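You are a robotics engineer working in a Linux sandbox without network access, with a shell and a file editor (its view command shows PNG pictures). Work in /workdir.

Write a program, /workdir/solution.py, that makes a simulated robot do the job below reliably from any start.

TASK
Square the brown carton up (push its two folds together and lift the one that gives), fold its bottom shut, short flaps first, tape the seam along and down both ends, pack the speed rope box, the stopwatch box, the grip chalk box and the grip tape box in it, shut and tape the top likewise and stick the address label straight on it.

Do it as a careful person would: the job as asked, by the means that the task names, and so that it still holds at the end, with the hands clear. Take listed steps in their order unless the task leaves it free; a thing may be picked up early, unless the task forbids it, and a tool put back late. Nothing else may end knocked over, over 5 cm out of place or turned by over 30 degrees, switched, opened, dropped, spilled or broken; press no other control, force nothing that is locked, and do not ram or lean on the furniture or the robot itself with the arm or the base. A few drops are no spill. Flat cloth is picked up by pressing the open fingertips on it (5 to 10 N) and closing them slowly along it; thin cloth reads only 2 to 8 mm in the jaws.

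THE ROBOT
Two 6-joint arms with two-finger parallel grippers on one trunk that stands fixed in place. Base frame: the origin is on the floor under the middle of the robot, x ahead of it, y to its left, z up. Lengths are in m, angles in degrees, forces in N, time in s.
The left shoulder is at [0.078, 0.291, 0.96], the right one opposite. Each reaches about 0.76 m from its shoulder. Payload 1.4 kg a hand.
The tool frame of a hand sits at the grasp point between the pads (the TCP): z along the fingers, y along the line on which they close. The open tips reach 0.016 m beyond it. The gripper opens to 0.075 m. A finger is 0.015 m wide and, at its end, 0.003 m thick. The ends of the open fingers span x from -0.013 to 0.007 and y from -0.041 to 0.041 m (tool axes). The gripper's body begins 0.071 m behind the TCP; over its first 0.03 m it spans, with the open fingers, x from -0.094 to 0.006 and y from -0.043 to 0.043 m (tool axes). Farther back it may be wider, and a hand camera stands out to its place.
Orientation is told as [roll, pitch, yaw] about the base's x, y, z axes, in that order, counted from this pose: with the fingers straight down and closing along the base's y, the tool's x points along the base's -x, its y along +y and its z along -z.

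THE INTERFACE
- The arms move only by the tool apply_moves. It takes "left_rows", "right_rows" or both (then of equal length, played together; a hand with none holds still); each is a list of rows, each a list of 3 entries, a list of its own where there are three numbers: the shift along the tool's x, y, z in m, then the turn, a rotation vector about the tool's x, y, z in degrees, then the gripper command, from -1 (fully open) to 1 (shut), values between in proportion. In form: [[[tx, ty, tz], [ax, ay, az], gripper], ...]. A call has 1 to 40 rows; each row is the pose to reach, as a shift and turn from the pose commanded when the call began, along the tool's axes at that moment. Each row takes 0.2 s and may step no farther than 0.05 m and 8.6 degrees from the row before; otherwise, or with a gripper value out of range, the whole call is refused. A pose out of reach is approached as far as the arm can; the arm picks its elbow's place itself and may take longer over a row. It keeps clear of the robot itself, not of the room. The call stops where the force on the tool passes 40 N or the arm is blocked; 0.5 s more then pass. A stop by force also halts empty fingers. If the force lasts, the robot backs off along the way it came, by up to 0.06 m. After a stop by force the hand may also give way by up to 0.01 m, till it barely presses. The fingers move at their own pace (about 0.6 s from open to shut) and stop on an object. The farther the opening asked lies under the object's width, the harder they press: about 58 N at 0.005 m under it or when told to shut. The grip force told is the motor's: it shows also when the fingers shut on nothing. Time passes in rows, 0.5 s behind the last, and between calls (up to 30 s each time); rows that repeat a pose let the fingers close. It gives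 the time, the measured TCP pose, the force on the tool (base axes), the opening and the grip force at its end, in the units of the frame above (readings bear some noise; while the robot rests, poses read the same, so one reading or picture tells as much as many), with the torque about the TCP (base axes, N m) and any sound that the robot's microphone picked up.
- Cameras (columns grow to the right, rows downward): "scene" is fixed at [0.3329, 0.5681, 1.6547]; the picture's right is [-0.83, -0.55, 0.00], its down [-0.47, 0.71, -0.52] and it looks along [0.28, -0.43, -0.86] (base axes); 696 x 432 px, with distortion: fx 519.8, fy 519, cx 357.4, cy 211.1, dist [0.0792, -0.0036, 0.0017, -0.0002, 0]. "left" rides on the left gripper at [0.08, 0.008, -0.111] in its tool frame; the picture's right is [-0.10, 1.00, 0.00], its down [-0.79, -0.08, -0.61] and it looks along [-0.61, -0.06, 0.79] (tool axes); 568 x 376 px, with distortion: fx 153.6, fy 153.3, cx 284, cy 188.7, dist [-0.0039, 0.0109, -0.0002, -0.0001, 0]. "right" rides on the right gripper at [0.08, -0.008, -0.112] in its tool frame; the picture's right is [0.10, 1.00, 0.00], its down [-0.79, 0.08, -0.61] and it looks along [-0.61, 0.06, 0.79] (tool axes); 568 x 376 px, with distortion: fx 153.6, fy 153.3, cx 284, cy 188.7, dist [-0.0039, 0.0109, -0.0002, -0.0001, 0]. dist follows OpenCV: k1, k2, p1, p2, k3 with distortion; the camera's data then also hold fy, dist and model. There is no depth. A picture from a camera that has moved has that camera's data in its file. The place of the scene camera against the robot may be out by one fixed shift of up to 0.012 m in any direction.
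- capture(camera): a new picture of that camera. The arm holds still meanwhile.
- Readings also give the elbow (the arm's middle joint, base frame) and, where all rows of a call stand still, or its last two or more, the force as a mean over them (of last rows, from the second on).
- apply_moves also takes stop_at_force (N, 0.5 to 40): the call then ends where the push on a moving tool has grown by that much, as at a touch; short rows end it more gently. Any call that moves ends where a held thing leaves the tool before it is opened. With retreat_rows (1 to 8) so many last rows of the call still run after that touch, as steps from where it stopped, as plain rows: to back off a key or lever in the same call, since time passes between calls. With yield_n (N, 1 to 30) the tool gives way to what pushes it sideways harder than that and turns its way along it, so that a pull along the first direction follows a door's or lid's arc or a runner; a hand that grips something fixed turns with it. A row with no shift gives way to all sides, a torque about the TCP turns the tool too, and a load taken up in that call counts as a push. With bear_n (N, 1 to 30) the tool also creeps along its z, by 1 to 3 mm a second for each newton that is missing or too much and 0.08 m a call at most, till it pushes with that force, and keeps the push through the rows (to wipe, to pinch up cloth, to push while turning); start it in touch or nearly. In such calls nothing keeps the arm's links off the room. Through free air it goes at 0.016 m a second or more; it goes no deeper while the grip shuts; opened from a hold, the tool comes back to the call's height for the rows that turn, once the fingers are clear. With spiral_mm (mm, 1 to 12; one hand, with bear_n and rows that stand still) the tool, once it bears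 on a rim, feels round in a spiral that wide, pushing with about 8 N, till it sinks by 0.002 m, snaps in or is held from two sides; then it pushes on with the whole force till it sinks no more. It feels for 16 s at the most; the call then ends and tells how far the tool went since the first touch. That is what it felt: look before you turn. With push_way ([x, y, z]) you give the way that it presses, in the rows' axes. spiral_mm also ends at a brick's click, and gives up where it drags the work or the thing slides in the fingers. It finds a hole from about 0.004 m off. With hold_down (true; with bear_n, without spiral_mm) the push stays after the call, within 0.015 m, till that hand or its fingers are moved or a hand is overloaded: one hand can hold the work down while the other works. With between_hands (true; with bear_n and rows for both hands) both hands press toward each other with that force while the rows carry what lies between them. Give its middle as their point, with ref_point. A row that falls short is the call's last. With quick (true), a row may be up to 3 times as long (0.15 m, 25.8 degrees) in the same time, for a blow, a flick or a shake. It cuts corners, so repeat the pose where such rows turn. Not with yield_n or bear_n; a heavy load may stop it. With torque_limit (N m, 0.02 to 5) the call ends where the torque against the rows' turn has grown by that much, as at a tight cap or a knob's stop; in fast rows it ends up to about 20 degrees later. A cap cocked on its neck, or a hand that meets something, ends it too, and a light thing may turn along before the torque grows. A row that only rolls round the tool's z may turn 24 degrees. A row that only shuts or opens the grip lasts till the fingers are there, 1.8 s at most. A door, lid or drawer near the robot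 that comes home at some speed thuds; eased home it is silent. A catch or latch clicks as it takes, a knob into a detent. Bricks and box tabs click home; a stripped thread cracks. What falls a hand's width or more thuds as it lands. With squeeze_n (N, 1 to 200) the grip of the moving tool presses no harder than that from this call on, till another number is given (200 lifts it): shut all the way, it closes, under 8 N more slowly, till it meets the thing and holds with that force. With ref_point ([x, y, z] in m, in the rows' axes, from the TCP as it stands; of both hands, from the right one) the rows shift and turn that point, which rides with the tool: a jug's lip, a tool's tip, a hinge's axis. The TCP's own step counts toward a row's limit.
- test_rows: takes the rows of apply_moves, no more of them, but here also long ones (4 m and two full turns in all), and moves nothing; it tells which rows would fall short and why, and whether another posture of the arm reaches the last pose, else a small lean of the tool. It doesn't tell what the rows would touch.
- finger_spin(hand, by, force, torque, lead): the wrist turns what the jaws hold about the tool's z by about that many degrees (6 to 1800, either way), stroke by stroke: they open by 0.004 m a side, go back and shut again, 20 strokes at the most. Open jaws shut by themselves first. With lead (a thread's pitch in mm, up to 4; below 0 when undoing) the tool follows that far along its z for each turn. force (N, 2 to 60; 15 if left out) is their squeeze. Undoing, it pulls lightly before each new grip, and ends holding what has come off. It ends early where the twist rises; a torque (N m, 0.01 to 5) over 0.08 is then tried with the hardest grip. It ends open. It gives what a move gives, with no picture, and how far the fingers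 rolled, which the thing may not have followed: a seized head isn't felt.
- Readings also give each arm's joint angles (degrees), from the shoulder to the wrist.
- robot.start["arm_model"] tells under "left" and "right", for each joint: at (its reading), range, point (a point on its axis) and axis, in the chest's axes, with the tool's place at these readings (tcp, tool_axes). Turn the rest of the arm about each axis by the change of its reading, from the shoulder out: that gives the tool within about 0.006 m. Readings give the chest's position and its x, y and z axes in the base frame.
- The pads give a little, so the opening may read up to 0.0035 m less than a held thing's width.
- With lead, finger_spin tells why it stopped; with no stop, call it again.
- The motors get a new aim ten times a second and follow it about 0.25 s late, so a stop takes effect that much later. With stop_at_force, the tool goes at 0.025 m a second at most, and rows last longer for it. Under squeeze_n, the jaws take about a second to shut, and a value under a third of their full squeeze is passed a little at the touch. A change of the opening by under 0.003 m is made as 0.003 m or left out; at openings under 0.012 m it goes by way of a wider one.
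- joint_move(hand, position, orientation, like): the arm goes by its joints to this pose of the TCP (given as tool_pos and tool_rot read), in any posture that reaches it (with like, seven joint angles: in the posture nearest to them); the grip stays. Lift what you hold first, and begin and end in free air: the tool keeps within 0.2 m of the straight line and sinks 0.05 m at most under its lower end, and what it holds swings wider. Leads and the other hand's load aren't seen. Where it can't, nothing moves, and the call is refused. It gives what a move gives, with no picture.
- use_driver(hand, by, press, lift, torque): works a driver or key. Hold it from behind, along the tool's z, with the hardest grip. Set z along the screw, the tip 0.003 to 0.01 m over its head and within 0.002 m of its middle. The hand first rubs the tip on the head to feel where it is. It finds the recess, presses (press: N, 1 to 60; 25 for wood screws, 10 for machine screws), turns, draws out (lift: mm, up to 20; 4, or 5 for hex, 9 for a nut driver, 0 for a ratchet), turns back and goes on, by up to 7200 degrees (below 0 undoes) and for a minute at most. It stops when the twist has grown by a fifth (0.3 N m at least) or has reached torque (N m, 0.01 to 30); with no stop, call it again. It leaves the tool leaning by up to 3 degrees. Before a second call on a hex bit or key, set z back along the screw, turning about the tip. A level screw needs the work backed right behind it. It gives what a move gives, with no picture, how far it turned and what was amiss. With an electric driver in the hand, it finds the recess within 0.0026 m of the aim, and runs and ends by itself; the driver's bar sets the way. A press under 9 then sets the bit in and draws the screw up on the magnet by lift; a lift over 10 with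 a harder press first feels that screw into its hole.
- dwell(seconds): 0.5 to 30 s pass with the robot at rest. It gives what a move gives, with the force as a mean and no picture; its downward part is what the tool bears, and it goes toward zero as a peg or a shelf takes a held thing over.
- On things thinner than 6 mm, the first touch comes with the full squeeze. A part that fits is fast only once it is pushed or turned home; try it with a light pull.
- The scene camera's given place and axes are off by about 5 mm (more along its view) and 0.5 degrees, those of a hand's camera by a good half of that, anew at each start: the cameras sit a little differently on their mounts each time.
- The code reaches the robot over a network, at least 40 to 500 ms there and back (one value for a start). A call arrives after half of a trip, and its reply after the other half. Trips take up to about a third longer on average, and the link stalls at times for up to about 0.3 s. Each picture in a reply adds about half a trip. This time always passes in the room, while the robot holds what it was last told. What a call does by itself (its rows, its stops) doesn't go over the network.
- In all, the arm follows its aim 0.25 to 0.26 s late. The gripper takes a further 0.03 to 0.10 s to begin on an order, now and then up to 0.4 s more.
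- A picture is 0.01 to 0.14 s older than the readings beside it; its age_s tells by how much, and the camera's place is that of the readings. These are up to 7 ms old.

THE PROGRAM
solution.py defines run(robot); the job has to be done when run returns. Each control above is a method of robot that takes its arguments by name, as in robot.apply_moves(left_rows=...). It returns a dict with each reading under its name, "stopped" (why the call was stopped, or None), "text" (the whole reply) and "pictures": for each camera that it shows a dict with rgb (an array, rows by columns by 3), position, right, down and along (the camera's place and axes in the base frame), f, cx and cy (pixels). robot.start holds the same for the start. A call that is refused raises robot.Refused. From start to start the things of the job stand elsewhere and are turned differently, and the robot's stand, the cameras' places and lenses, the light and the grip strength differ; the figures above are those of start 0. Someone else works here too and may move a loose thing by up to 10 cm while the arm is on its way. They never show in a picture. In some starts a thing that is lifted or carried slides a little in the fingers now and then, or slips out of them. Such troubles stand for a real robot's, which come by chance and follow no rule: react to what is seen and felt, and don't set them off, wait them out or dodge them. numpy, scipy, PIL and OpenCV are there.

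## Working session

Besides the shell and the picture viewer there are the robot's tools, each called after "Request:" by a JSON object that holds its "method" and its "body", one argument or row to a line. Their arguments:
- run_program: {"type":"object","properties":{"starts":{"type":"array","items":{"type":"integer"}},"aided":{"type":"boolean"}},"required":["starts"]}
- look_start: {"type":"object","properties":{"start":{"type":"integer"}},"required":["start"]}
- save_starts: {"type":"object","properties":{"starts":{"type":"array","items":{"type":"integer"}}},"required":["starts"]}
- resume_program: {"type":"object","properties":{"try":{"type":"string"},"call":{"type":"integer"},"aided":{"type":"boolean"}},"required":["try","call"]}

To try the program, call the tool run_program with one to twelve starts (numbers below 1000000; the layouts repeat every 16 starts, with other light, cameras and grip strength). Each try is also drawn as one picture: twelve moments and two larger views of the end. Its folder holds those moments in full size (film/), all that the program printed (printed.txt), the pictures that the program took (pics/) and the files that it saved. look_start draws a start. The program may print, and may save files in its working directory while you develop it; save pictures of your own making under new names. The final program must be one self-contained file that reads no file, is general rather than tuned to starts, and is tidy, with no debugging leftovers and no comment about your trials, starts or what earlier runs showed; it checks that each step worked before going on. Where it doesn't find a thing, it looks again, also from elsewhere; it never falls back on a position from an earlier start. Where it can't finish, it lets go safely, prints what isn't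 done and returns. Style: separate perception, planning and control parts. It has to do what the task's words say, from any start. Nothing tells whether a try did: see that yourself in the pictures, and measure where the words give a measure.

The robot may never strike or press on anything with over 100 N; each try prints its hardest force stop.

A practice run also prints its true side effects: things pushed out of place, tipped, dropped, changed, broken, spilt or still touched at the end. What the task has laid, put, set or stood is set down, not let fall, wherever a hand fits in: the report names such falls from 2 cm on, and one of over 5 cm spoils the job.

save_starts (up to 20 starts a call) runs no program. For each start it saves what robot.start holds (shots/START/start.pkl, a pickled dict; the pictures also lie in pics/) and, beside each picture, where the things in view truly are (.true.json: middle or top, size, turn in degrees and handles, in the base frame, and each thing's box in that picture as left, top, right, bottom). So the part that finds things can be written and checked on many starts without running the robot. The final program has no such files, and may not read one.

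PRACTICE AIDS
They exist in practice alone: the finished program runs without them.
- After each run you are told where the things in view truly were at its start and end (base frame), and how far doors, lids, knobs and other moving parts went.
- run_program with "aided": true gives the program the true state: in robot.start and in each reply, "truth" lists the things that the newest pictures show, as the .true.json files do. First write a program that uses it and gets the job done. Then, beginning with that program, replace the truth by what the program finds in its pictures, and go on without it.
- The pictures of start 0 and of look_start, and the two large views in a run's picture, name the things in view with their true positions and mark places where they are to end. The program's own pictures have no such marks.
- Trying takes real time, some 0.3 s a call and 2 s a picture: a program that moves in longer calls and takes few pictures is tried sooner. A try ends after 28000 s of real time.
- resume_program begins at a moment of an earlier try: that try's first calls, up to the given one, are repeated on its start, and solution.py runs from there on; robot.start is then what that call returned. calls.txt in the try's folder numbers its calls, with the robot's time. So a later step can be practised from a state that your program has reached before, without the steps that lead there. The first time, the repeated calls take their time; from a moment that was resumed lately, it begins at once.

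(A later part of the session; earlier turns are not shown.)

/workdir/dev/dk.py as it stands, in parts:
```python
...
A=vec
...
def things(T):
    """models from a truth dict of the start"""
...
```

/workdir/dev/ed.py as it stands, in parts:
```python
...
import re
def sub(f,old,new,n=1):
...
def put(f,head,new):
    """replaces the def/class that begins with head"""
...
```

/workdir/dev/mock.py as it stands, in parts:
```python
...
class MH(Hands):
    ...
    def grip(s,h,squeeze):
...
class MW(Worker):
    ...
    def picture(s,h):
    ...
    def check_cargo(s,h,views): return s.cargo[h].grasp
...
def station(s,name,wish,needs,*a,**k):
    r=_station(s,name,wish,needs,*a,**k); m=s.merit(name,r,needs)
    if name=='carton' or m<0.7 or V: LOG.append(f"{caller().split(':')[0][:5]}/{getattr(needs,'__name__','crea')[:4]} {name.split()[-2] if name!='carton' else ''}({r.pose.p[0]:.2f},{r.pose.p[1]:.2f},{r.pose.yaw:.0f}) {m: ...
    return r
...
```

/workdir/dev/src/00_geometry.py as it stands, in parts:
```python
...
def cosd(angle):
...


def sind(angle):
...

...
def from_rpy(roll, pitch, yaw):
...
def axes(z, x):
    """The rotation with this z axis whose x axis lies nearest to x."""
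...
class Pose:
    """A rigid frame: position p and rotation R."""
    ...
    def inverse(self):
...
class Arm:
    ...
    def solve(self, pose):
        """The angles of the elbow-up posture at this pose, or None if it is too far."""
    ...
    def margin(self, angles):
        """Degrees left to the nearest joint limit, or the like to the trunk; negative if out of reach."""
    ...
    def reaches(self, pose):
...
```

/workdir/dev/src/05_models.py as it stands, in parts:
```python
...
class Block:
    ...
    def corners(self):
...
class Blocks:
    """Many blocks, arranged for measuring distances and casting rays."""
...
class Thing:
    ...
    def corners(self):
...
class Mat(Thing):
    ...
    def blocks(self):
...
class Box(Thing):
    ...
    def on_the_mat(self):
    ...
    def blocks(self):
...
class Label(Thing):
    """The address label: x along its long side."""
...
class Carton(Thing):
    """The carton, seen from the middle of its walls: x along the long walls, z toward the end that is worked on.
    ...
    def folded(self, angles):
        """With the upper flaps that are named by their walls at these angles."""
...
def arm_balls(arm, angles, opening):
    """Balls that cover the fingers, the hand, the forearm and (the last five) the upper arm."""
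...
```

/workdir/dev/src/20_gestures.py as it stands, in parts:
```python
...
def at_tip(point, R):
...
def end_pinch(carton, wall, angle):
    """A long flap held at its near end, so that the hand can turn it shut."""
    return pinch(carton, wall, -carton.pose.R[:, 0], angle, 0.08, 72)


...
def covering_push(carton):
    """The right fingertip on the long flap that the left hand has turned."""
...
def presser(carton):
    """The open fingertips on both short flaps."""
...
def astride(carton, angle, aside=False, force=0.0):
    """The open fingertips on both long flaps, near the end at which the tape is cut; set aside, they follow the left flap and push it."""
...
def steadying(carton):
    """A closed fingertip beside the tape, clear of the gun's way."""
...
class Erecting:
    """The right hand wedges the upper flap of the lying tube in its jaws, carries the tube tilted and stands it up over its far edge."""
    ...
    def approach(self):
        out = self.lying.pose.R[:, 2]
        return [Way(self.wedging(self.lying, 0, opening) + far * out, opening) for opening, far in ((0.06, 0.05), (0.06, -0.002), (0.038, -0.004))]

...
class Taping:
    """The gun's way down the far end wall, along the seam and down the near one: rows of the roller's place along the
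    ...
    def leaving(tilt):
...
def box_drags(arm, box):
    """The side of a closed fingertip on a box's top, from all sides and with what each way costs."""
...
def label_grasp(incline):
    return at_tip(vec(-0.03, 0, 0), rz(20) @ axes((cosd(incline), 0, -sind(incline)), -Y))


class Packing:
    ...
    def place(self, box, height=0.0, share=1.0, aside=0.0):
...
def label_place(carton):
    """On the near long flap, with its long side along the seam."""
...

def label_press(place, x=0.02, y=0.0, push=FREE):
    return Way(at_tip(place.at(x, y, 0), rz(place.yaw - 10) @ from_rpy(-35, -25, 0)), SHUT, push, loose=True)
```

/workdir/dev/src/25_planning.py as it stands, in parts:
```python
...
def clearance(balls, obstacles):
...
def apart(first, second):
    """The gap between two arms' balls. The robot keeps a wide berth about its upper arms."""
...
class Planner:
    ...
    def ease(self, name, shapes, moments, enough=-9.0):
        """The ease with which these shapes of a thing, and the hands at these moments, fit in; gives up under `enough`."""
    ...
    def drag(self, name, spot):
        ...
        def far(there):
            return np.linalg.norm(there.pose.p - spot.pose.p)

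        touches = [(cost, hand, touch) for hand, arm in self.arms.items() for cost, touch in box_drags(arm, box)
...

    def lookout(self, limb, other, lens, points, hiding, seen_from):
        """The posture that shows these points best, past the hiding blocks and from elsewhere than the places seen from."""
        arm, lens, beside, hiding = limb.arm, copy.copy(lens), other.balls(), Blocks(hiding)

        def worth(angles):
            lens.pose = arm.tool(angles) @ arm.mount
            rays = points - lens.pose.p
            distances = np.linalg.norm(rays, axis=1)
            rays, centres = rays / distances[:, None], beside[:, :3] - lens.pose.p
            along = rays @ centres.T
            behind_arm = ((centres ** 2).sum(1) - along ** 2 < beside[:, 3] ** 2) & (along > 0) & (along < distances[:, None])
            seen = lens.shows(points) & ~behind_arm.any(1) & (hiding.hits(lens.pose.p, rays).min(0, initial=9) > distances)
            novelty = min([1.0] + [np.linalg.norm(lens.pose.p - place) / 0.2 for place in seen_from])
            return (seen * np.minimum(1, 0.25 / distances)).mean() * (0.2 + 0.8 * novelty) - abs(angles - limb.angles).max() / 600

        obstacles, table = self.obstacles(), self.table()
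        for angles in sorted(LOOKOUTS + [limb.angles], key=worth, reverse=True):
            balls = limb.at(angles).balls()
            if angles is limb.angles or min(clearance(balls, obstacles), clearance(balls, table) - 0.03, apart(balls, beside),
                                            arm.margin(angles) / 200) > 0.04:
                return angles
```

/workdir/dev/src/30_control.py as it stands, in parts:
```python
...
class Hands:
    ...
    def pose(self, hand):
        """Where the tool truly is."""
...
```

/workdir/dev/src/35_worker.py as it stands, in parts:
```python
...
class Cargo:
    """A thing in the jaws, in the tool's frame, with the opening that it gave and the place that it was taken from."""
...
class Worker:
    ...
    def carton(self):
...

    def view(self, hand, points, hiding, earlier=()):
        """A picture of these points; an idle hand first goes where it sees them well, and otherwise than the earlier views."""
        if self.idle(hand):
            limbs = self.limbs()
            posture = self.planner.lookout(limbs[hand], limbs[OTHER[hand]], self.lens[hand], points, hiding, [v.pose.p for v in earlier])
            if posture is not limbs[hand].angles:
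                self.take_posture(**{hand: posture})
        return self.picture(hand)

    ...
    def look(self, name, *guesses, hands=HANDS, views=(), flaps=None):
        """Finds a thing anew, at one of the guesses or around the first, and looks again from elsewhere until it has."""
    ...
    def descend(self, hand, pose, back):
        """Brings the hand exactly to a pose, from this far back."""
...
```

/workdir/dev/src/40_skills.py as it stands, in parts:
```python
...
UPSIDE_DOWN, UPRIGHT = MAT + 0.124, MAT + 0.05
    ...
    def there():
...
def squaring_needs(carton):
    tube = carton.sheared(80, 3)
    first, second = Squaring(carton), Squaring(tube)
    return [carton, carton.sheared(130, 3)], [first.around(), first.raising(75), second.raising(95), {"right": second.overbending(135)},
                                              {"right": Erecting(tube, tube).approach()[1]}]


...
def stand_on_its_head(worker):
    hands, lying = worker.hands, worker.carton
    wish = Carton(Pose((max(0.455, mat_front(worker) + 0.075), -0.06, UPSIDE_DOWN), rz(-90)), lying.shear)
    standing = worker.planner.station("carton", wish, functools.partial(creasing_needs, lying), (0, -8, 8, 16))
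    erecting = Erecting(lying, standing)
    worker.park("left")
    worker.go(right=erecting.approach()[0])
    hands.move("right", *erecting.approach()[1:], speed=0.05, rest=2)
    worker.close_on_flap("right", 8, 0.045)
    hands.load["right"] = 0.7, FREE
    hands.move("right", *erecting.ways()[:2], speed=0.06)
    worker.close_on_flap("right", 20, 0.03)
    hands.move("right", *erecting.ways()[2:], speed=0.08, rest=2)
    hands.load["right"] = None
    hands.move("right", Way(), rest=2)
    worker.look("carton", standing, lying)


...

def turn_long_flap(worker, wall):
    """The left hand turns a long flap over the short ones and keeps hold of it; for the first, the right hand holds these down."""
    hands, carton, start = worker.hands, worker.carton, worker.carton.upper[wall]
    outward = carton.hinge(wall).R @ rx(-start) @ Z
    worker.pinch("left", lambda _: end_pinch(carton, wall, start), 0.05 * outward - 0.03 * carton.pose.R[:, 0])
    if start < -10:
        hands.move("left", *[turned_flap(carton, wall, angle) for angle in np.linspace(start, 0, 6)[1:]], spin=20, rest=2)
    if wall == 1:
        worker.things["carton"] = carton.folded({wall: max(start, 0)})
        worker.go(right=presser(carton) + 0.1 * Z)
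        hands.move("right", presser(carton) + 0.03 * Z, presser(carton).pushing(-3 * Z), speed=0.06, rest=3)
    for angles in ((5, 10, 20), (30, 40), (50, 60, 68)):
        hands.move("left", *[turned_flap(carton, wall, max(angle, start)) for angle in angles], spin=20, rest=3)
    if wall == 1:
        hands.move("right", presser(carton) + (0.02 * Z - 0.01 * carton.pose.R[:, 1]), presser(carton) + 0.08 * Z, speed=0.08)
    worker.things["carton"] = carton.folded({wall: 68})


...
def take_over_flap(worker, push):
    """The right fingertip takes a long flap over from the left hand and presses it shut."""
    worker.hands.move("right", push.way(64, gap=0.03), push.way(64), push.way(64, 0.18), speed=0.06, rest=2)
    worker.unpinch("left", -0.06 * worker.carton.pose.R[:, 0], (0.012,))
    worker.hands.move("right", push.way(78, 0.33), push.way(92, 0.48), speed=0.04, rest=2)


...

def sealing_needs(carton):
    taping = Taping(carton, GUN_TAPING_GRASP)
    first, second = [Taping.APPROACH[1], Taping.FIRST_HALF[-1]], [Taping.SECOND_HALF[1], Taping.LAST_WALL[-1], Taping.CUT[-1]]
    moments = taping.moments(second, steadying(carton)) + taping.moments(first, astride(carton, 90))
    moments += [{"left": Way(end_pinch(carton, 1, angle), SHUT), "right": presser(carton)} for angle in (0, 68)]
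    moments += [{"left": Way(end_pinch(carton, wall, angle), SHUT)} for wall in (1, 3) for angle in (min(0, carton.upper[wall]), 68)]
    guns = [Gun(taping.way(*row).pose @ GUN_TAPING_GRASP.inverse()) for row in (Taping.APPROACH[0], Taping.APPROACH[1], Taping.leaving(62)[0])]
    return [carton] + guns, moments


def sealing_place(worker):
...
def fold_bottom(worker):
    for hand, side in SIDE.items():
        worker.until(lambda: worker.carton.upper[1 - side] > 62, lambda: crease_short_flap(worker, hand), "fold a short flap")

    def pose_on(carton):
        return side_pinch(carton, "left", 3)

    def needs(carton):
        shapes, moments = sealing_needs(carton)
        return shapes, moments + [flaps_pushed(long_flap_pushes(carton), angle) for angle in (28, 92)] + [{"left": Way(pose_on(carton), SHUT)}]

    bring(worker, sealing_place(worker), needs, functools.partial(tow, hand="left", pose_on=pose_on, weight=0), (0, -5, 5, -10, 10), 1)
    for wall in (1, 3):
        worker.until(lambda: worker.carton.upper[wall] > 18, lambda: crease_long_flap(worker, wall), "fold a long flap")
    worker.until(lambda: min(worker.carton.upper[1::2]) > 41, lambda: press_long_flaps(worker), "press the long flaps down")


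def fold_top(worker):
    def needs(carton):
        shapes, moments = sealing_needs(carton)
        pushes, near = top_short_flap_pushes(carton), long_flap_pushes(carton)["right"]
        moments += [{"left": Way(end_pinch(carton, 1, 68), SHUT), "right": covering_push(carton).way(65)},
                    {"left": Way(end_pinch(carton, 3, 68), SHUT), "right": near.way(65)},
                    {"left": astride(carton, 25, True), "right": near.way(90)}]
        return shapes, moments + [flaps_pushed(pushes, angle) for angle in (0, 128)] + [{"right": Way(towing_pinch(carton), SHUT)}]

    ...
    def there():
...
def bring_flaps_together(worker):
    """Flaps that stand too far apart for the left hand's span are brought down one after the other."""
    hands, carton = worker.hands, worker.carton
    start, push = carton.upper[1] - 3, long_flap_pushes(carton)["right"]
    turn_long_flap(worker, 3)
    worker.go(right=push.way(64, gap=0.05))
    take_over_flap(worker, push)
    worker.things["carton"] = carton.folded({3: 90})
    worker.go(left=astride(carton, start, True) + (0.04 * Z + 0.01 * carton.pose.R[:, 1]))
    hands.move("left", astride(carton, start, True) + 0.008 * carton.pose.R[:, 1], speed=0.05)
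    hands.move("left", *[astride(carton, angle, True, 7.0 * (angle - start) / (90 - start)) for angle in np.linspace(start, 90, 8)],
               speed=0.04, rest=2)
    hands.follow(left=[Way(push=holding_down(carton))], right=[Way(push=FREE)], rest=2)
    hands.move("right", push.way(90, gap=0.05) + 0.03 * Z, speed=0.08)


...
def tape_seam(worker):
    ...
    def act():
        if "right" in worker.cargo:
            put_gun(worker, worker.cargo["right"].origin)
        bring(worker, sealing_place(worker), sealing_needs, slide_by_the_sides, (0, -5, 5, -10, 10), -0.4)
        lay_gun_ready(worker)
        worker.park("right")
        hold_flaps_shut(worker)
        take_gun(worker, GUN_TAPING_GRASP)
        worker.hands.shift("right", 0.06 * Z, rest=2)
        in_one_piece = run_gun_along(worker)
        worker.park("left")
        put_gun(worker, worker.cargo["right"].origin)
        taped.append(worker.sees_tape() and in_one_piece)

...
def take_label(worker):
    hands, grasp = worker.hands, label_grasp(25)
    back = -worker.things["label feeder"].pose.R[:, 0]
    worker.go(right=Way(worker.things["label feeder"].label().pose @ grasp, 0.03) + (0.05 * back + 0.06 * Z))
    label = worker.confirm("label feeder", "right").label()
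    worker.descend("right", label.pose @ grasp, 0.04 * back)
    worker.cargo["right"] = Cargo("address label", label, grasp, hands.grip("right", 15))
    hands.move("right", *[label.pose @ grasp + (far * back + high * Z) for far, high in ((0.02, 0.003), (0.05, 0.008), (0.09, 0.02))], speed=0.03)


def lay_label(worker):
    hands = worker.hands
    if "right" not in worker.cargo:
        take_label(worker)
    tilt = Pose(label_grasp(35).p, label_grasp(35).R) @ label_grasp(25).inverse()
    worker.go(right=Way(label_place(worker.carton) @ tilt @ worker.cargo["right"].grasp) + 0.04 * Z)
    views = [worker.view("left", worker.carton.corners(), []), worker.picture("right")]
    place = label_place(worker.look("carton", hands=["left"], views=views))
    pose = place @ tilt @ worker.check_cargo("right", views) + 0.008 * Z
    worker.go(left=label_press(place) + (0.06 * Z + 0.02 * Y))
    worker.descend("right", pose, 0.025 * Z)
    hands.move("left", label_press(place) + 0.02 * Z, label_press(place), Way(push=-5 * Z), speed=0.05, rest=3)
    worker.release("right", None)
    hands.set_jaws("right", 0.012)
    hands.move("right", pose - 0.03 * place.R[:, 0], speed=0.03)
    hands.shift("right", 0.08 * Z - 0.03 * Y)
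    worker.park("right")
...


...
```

```bash
cd /workdir/dev; export OMP_NUM_THREADS=1 OPENBLAS_NUM_THREADS=1; cat > e1.py <<'E'
from ed import *
sub('20','angle, 0.08, 72)','angle, 0.083, 68)')
sub('20','rz(20) @ axes((cosd(incline), 0, -sind(incline)), -Y))','axes((cosd(incline), 0, -sind(incline)), -Y))')
sub('40','def turn_long_flap(worker, wall):','def turn_long_flap(worker, wall, bend=60):')
sub('40','(30, 40), (50, 60, 68)):','(30, 40), (50, 56, bend)):')
sub('40','carton.folded({wall: 68})','carton.folded({wall: bend})')
sub('40','''    turn_long_flap(worker, wall)
''','''    turn_long_flap(worker, wall, 68)
''')
sub('40','push.way(64, gap=0.03), push.way(64), push.way(64, 0.18)','push.way(57, gap=0.03), push.way(57), push.way(57, 0.18)')
sub('40','-0.06 * worker.carton.pose.R[:, 0], (0.012,))','-0.042 * worker.carton.pose.R[:, 0], (0.012,))')
sub('40','push.way(78, 0.33), push.way(92, 0.48)','push.way(70, 0.3), push.way(80, 0.35), push.way(92, 0.48)')
sub('40','worker.go(right=push.way(64, gap=0.05))','worker.go(right=push.way(57, gap=0.05))')
put('40','def sealing_needs','''def taping_needs(carton):
    taping = Taping(carton, GUN_TAPING_GRASP)
    first, second = [Taping.APPROACH[1], Taping.FIRST_HALF[-1]], [Taping.SECOND_HALF[1], Taping.LAST_WALL[-1], Taping.CUT[-1]]
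    guns = [Gun(taping.way(*row).pose @ GUN_TAPING_GRASP.inverse()) for row in Taping.APPROACH + Taping.leaving(62)[:1]]
    return [carton] + guns, taping.moments(second, steadying(carton)) + taping.moments(first, astride(carton, 90))


def sealing_needs(carton, bend):
    shapes, moments = taping_needs(carton)
    moments += [{"left": Way(end_pinch(carton, 1, angle), SHUT), "right": presser(carton)} for angle in (0, bend)]
    for wall in (1, 3):
        turned = Way(end_pinch(carton, wall, bend), SHUT)
        moments += [{"left": way} for way in (Way(end_pinch(carton, wall, min(0, carton.upper[wall])), SHUT), turned)]
    return shapes, moments
''')
sub('40','''        shapes, moments = sealing_needs(carton)
        return shapes, moments + [flaps''','''        shapes, moments = sealing_needs(carton, 68)
        return shapes, moments + [flaps''')
sub('40','''        shapes, moments = sealing_needs(carton)
        pushes''','''        shapes, moments = sealing_needs(carton, 60)
        pushes''')
sub('40','''        moments += [{"left": Way(end_pinch(carton, 1, 68), SHUT), "right": covering_push(carton).way(65)},
                    {"left": Way(end_pinch(carton, 3, 68), SHUT), "right": near.way(65)},
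                    {"left": astride(carton, 25, True), "right": near.way(90)}]''','''        moments += [{"left": Way(end_pinch(carton, wall, 60)) + -0.042 * carton.pose.R[:, 0], "right": push.way(57)}
                    for wall, push in ((1, covering_push(carton)), (3, near))]
        moments += [{"left": astride(carton, 25, True), "right": near.way(90)}]''')
sub('40','''    for wall in (1, 3):
        turned = Way(end_pinch(carton, wall, bend), SHUT)
        moments += [{"left": way} for way in (Way(end_pinch(carton, wall, min(0, carton.upper[wall])), SHUT), turned)]
    return shapes, moments''','''    return shapes, moments + [{"left": Way(end_pinch(carton, wall, angle), SHUT)}
                              for wall in (1, 3) for angle in (min(0, carton.upper[wall]), bend)]''')
sub('40','sealing_place(worker), sealing_needs, slide_by','sealing_place(worker), taping_needs, slide_by')
sub('40','worker.go(right=erecting.approach()[0])','worker.go(right=erecting.approach()[0] + FREE)')
E
python e1.py; sed -i 's/^    print(.  .,.; ..join(f.{a} {b} {v:.0f}. for (a,b),v in w.hands.bad.items()),flush=True)/    print("  ","; ".join(f"{a} {b} {v:.0f}" for (a,b),v in w.hands.bad.items() if not (a.split(":")[0] in ("put_gun","ferry","shove_rope","part_boxes") and v>-23 and b.split()[0] in ("tape","speed","grip","stopwatch"))),flush=True)/' mock.py; sed -i "s/if name=='carton' or m<0.7 or V:/if m<0.7 or V:/" mock.py; cat > q.py <<'E'
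from mock import *
import mock
w=MW(0)
try:
    for what,step in STEPS[1:]: step(w)
except BaseException as e: pass
for n,t in w.things.items(): print(n,t and (np.round(t.pose.p,3),round(t.pose.yaw)))
box=w.things['grip chalk box']; P=w.planner; print(box.on_the_mat())
T=[(P.ease('grip chalk box',[],[{h:Way(box.pose@t,SHUT)}])-c,c,h) for h,a in P.arms.items() for c,t in box_drags(a,box) if a.reaches(box.pose@t)>1]
print(sorted(T)[::-1][:5]); print(w.first_seen['grip chalk box'].pose.p)
E
python q.py
```

```text
While trying to bring the grip chalk box within reach: the grip chalk box is out of reach
carton (array([ 0.457, -0.176,  0.772]), 0)
mat (array([ 0.532, -0.076,  0.721]), -1)
tape gun (array([ 0.462, -0.435,  0.749]), 58)
label feeder (array([ 0.819, -0.255,  0.756]), 14)
grip chalk box (array([0.737, 0.079, 0.738]), -26)
grip tape box (array([0.517, 0.368, 0.737]), 160)
stopwatch box (array([0.447, 0.211, 0.734]), -117)
placard (array([0.841, 0.12 , 0.72 ]), 0)
speed rope box None
False
[(0.2666666666666667, 0.7333333333333333, 'left'), (0.2666666666666667, 0.7333333333333333, 'left'), (0.2666666666666667, 0.7333333333333333, 'left'), (0.2666666666666667, 0.7333333333333333, 'left'), (0.16666666666666663, 0.8333333333333334, 'left')]
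[0.757 0.114 0.738]
```

```bash
cd /workdir/dev; export OMP_NUM_THREADS=1 OPENBLAS_NUM_THREADS=1; cat > e1.py <<'E'
from ed import *
sub('25','''            return np.linalg.norm(there.pose.p - spot.pose.p)
''','''            outreach = min(np.linalg.norm((there.pose.p - arm.base.p)[:2]) for arm in self.arms.values())
            return np.linalg.norm(there.pose.p - spot.pose.p) + 4 * max(0, outreach - 0.58)
''')
E
python e1.py; (python mock.py 'range(8)' > m1.out 2>&1 &); python mock.py 'range(8,16)' > m2.out 2>&1; sleep 20; cat m1.out m2.out | cut -c1-330
```

```text
== 0 ok calls 434 rows 4924 pics 93 17s
   bring/labe (0.59,-0.12,-0) 0.3
   take_label:742 label feeder r -4; lay_label:756 apart -6
== 1 ok calls 443 rows 4982 pics 97 27s
   bring/need (0.53,-0.08,-33) 0.6 bring/labe (0.58,-0.15,-0) 0.1
   stand_on_its_head:205 margin r -1; stand_on_its_head:206 margin r -0; take_label:742 label feeder r -4; lay_label:756 apart -6
== 2 ok calls 428 rows 4817 pics 91 22s
   bring/need (0.53,-0.10,-33) 0.6 bring/labe (0.58,-0.15,-0) 0.1
   take_label:742 label feeder r -4; lay_label:756 apart -6
== 3 ok calls 437 rows 4946 pics 93 22s
   bring/labe (0.58,-0.15,-0) 0.3
   take_label:742 label feeder r -4; lay_label:756 apart -6
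While trying to square the carton up: the right hand cannot reach [0.309, -0.244, 0.881]
== 4 FAIL Failed('the right hand cannot reach [0.309, -0.244, 0.881]') reach:183 < go:85 < stand_on_its_head:205 < act:223 < until:47 calls 39 rows 448 pics 12 6s
   bring/squa (0.45,-0.23,-82) 0.6
   lead_fold:139 tape gun r -1
== 5 ok calls 430 rows 4875 pics 91 24s
   bring/need (0.49,-0.07,-33) -0.2 bring/labe (0.52,-0.18,-20) -0.3
   stand_on_its_head:205 margin r -1; stand_on_its_head:206 margin r 0; turn_long_flap:308 margin l -2; play:494 margin r 1; take_label:742 label feeder r -4; lay_label:755 apart -3; lay_label:756 apart -9
== 6 ok calls 422 rows 4732 pics 91 28s
   bring/squa (0.44,-0.05,-76) 0.4 bring/need (0.49,-0.10,-33) -0.1 bring/labe (0.50,-0.21,-0) -0.1
   turn_long_flap:308 apart -8; turn_long_flap:308 margin l -2; play:494 margin r 1; take_label:742 label feeder r -4; lay_label:756 apart -8
== 7 ok calls 421 rows 4750 pics 87 23s
   bring/need (0.52,-0.08,-33) 0.3 bring/labe (0.52,-0.18,-10) -0.4
   take_label:742 label feeder r -4; lay_label:755 apart -2; lay_label:756 apart -11
== 8 ok calls 450 rows 4996 pics 99 28s
   bring/need (0.55,0.01,-33) 0.2 bring/labe (0.58,-0.03,-0) -1.5
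   play:494 apart -29; slide_by_the_sides:107 label feeder r -5; leave_the_sides:93 label feeder r -10; leave_the_sides:94 label feeder r -5; take_label:742 label feeder r -4; lay_label:754 apart -5; lay_label:755 apart -5; lay_label:756 apart -22; lay_label:758 apart -14; lay_label:759 apart -11
== 9 ok calls 431 rows 4840 pics 91 31s
   bring/squa (0.37,-0.13,-110) 0.3 bring/need (0.52,-0.07,-33) 0.3 bring/labe (0.56,-0.12,-0) -1.1
   stand_on_its_head:205 margin r -1; stand_on_its_head:206 margin r 0; slide_by_the_sides:107 label feeder r -5; leave_the_sides:93 label feeder r -10; leave_the_sides:94 label feeder r -5; take_label:742 label feeder r -4; lay_label:755 apart -1; lay_label:756 apart -13; lay_label:758 apart -3
== 10 ok calls 436 rows 4923 pics 93 20s
   [slack ferry:634 -16] bring/labe (0.58,-0.15,-0) 0.3
   stand_on_its_head:205 margin r 0; take_label:742 label feeder r -4; lay_label:756 apart -6
== 11 ok calls 443 rows 4994 pics 95 20s
   bring/labe (0.56,-0.17,-0) 0.3
   stand_on_its_head:205 margin r 0; take_label:742 label feeder r -4; lay_label:756 apart -6
== 12 ok calls 435 rows 4951 pics 93 30s
   bring/squa (0.39,-0.18,-89) 0.4 bring/need (0.53,-0.11,-33) 0.7 bring/labe (0.50,-0.23,-0) 0.3
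   stand_on_its_head:205 margin r -3; stand_on_its_head:206 margin r -2; take_label:742 label feeder r -4; lay_label:756 apart -6
== 13 ok calls 428 rows 4811 pics 91 28s
   bring/squa (0.39,-0.03,-76) 0.6 bring/need (0.53,-0.04,-33) 0.4 bring/labe (0.56,-0.07,-0) -1.5
   leave_the_sides:93 label feeder r 2; leave_the_sides:94 label feeder r 3; take_label:742 label feeder r -4; lay_label:754 apart -5; lay_label:755 apart -5; lay_label:756 apart -22; lay_label:758 apart -13; lay_label:759 apart -9
== 14 ok calls 449 rows 5133 pics 97 19s
   bring/labe (0.59,-0.12,-0) 0.3
   take_label:742 label feeder r -4; lay_label:756 apart -6
== 15 ok calls 425 rows 4819 pics 91 25s
   bring/squa (0.38,-0.17,-91) 0.2 bring/labe (0.56,-0.17,-0) 0.3
   lead_fold:139 stopwatch l 3; break_open:173 stopwatch l 3; overbend_folds:183 stopwatch l 3; stand_on_its_head:205 margin r -4; stand_on_its_head:206 margin r -3; take_label:742 label feeder r -4; lay_label:756 apart -6
```

```bash
cd /workdir/dev; export OMP_NUM_THREADS=1 OPENBLAS_NUM_THREADS=1; cat > q.py <<'E'
from mock import *
def lg(incline,twist,s=1): return at_tip(vec(-0.03, 0, 0), rz(twist) @ axes((cosd(incline), 0, -sind(incline)), -s*Y))
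def lp(place,roll,pitch,turn,x=.025): return Way(at_tip(place.at(x, 0, 0), rz(place.yaw+turn) @ from_rpy(roll, pitch, 0)), SHUT, loose=True)
w=MW(3); P=w.planner; A=w.hands.arms
for n in list(w.things):
    if n not in('mat','carton'): w.things[n]=None
for x,y,yaw in ((.53,-.08,-33),(.49,-.08,-33),(.49,-.08,0),(.49,-.08,25),(.53,-.08,0),(.53,-.08,25),(.55,0,-33),(.55,0,0),(.55,0,25)):
    c=Carton(Pose((x,y,UPRIGHT),rz(yaw)),90,(90,)*4,(90,)*4); pl=label_place(c); out=[]
    for tw,inc in ((0,35),(0,42),(15,35)):
        q=A['right'].solve(pl@lg(inc,tw)+.008*Z); m=A['right'].margin(q); best=(-1,)
        if q is not None:
          B=arm_balls(A['right'],q,0)
          for o in itertools.product((-35,-50,-60),(-25,-10,5),(-10,-50,30)):
            way=lp(pl,*o); ql=A['left'].solve(way.pose)
            if A['left'].margin(ql)>5: best=max(best,(round(apart(B,arm_balls(A['left'],ql,0))*1e3),o))
        out.append(f'm{m:.0f} {best}')
    print(x,y,yaw,*out,sep=' | ')
E
python q.py
```

```text
0.53 | -0.08 | -33 | m36 (-1,) | m43 (-1,) | m42 (-1,)
0.49 | -0.08 | -33 | m35 (-1,) | m42 (-1,) | m40 (-1,)
0.49 | -0.08 | 0 | m36 (38, (-60, -25, -10)) | m44 (38, (-60, -25, -10)) | m31 (48, (-60, -10, -10))
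0.49 | -0.08 | 25 | m31 (38, (-60, -25, -10)) | m32 (38, (-60, -25, -10)) | m18 (49, (-60, 5, -10))
0.53 | -0.08 | 0 | m44 (38, (-60, -25, -10)) | m52 (38, (-60, -25, -10)) | m39 (46, (-60, -25, -10))
0.53 | -0.08 | 25 | m29 (38, (-60, -25, -10)) | m29 (38, (-60, -25, -10)) | m16 (49, (-60, 5, -10))
0.55 | 0 | -33 | m27 (-1,) | m23 (-1,) | m40 (-1,)
0.55 | 0 | 0 | m50 (38, (-60, -25, -10)) | m58 (38, (-60, -25, -10)) | m45 (46, (-60, -25, -10))
0.55 | 0 | 25 | m35 (38, (-60, -25, -10)) | m35 (38, (-60, -25, -10)) | m23 (49, (-60, 5, -10))
```

```bash
cd /workdir/dev; export OMP_NUM_THREADS=1 OPENBLAS_NUM_THREADS=1; cat > q.py <<'E'
from mock import *
def lg(incline,twist,s=1): return at_tip(vec(-0.03, 0, 0), rz(twist) @ axes((cosd(incline), 0, -sind(incline)), -s*Y))
w=MW(3); P=w.planner; A=w.hands.arms
places=((.53,-.08,-33),(.49,-.08,-33),(.55,0,-33),(.49,-.08,-15),(.55,0,-15),(.49,-.08,0),(.53,-.02,0))
for ly,tw,s in ((.038,0,1),(-.038,0,1),(-.038,10,1),(.038,0,-1),(-.038,0,-1)):
  res=[]
  for az,lean,spin in itertools.product((-110,-90,-70,-50),(40,50,60),(0,90,180,270)):
    R=axes((sind(lean)*cosd(az),sind(lean)*sind(az),-cosd(lean)),-Z)@rz(spin); row=[]
    for x,y,yaw in places:
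        c=Carton(Pose((x,y,UPRIGHT),rz(yaw)),90,(90,)*4,(90,)*4); pl=c.pose@Pose((0,ly,.05))
        q=A['right'].solve(pl@lg(35,tw,s)+.008*Z); ql=A['left'].solve(at_tip(pl.at(.025,0,0),R))
        if ql is None or q is None: row.append(-99); continue
        B=arm_balls(A['left'],ql,0)
        row.append(round(min(apart(arm_balls(A['right'],q,0),B)*1e3,2*A['left'].margin(ql),2*A['right'].margin(q),1e3*clearance(B[14:],Blocks(c.blocks())))))
    res.append((sum(min(r,12) for r in row),(az,lean,spin),row))
  print(ly,tw,s); [print('   ',r[1:]) for r in sorted(res)[::-1][:2]]
E
python q.py
```

```text
0.038 0 1
    ((-90, 60, 0), [-16, -9, -99, 19, 19, 38, 38])
    ((-90, 40, 180), [-7, -9, -99, -7, 19, -6, 14])
-0.038 0 1
    ((-90, 50, 0), [-7, 2, -20, 19, 19, 25, 25])
    ((-90, 60, 0), [-10, -10, -15, 13, 13, 20, 20])
-0.038 10 1
    ((-90, 50, 0), [3, 3, 3, 19, 19, 25, 25])
    ((-70, 40, 0), [-6, -6, -6, 17, 17, 26, 26])
0.038 0 -1
    ((-50, 60, 0), [-84, -96, -99, -37, -41, 2, -3])
    ((-50, 50, 0), [-84, -96, -99, -37, -41, 2, -3])
-0.038 0 -1
    ((-50, 40, 0), [-76, -90, -95, -21, -29, 19, 12])
    ((-70, 50, 0), [-76, -90, -95, -21, -29, 15, 12])
```

```bash
cd /workdir/dev; export OMP_NUM_THREADS=1 OPENBLAS_NUM_THREADS=1; cat > e1.py <<'E'
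from ed import *
sub('40','worker.go(right=erecting.approach()[0] + FREE)','worker.go(right=erecting.approach()[0])')
sub('40','Erecting(tube, tube).approach()[1]}]','Erecting(tube, tube).approach()[0]}]')
sub('20','((0.06, 0.05), (0.06, -0.002)','((0.06, 0.04), (0.06, -0.002)')
put('20','def label_press','''def label_press(place, x=0.025, y=0.0):
    return Way(at_tip(place.at(x, y, 0), axes((0, -sind(50), -cosd(50)), -Z)), SHUT, FREE, loose=True)
''')
sub('25','def lookout(self, limb, other, lens, points, hiding, seen_from):','def lookout(self, limb, other, lens, points, hiding, seen_from, facing=None):')
sub('25','''        """The posture that shows these points best, past the hiding blocks and from elsewhere than the places seen from."""''',
'''        """The posture that shows these points best, past the hiding blocks and from elsewhere than the places seen from.

        They may be of a surface that is facing some way."""''')
sub('25','''            return (seen * np.minimum(1, 0.25 / distances)).mean() *''','''            fullness = np.minimum(1, 0.25 / distances) * (1 if facing is None else np.maximum(0, -rays @ facing))
            return (seen * fullness).mean() *''')
sub('35','def view(self, hand, points, hiding, earlier=()):','def view(self, hand, points, hiding, earlier=(), facing=None):')
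sub('35','points, hiding, [v.pose.p for v in earlier])','points, hiding,\n                                           [view.pose.p for view in earlier], facing)')
sub('40','''Cargo("address label", label, grasp, hands.grip("right", 15))''','''Cargo("address label", label, label_grasp(0), hands.grip("right", 15))''')
sub('40','''    tilt = Pose(label_grasp(35).p, label_grasp(35).R) @ label_grasp(25).inverse()
    worker.go(right=Way(label_place(worker.carton) @ tilt @ worker.cargo["right"].grasp) + 0.04 * Z)
    views = [worker.view("left", worker.carton.corners(), []), worker.picture("right")]
    place = label_place(worker.look("carton", hands=["left"], views=views))
    pose = place @ tilt @ worker.check_cargo("right", views) + 0.008 * Z
''','''    tilt = label_grasp(35) @ label_grasp(0).inverse()
    held = Label(label_place(worker.carton) @ tilt + 0.05 * Z)
    worker.go(right=Way(held.pose @ worker.cargo["right"].grasp, loose=True))
    views = [worker.view("left", held.corners(), [], facing=held.pose.R[:, 2])]
    grasp = worker.check_cargo("right", views)
    place = label_place(worker.look("carton", views=views + [worker.view("left", worker.carton.corners(), [], views)]))
    pose = place @ tilt @ grasp + 0.008 * Z
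''')
sub('40','''    worker.descend("right", pose, 0.025 * Z)''','''    worker.descend("right", pose, 0.035 * Z)''')
E
python e1.py;  (python mock.py 'range(8)' > m1.out 2>&1 &); python mock.py 'range(8,16)' > m2.out 2>&1; sleep 10; cat m1.out m2.out | sed 's/take_label:742 label feeder r -4;\?//; s/ calls.*//' | grep -v '^ *$' | cut -c1-330
```

```text
== 0 ok
   take_label:742 label feeder r -30
== 1 ok
   bring/squa (0.44,-0.18,-105) 0.6 bring/need (0.53,-0.08,-33) 0.6
   take_label:742 label feeder r -30
== 2 ok
   bring/need (0.53,-0.10,-33) 0.6
   take_label:742 label feeder r -30
== 3 ok
   take_label:742 label feeder r -30
== 4 ok
   bring/squa (0.49,-0.23,-92) 0.2
   take_by_the_folds:133 tape gun r -5; lead_fold:139 tape gun r -5; take_label:742 label feeder r -30
== 5 ok
   bring/need (0.49,-0.07,-33) -0.2
   turn_long_flap:308 margin l -2; play:494 margin r 1; take_label:742 label feeder r -30
== 6 ok
   bring/squa (0.44,-0.05,-76) 0.4 bring/need (0.49,-0.10,-33) -0.1
   turn_long_flap:308 apart -8; turn_long_flap:308 margin l -2; play:494 margin r 1; take_label:742 label feeder r -30
== 7 ok
   bring/need (0.52,-0.08,-33) 0.3
   take_label:742 label feeder r -30
== 8 ok
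   bring/squa (0.40,-0.01,-78) 0.7 bring/need (0.55,0.01,-33) 0.2
   play:494 apart -29; take_label:742 label feeder r -30
== 9 ok
   bring/squa (0.38,-0.13,-110) 0.2 bring/need (0.52,-0.07,-33) 0.3
   lead_fold:139 grip tape l 2; break_open:173 grip tape l 2; overbend_folds:183 grip tape l 2; take_label:742 label feeder r -30
== 10 ok
   [slack ferry:634 -16]
   take_label:742 label feeder r -30
== 11 ok
   take_label:742 label feeder r -30
== 12 ok
   bring/squa (0.42,-0.17,-89) -0.1 bring/need (0.53,-0.11,-33) 0.7
   stand_on_its_head:205 margin r 0; take_label:742 label feeder r -30
== 13 ok
   bring/squa (0.39,-0.03,-76) 0.4 bring/need (0.53,-0.04,-33) 0.4
   take_label:742 label feeder r -30
== 14 ok
   bring/squa (0.45,-0.18,-99) 0.6
   take_label:742 label feeder r -30
== 15 ok
   bring/squa (0.41,-0.14,-81) 0.2
   lead_fold:139 stopwatch l 2; break_open:173 stopwatch l 2; overbend_folds:183 stopwatch l 2; take_label:742 label feeder r -30
```

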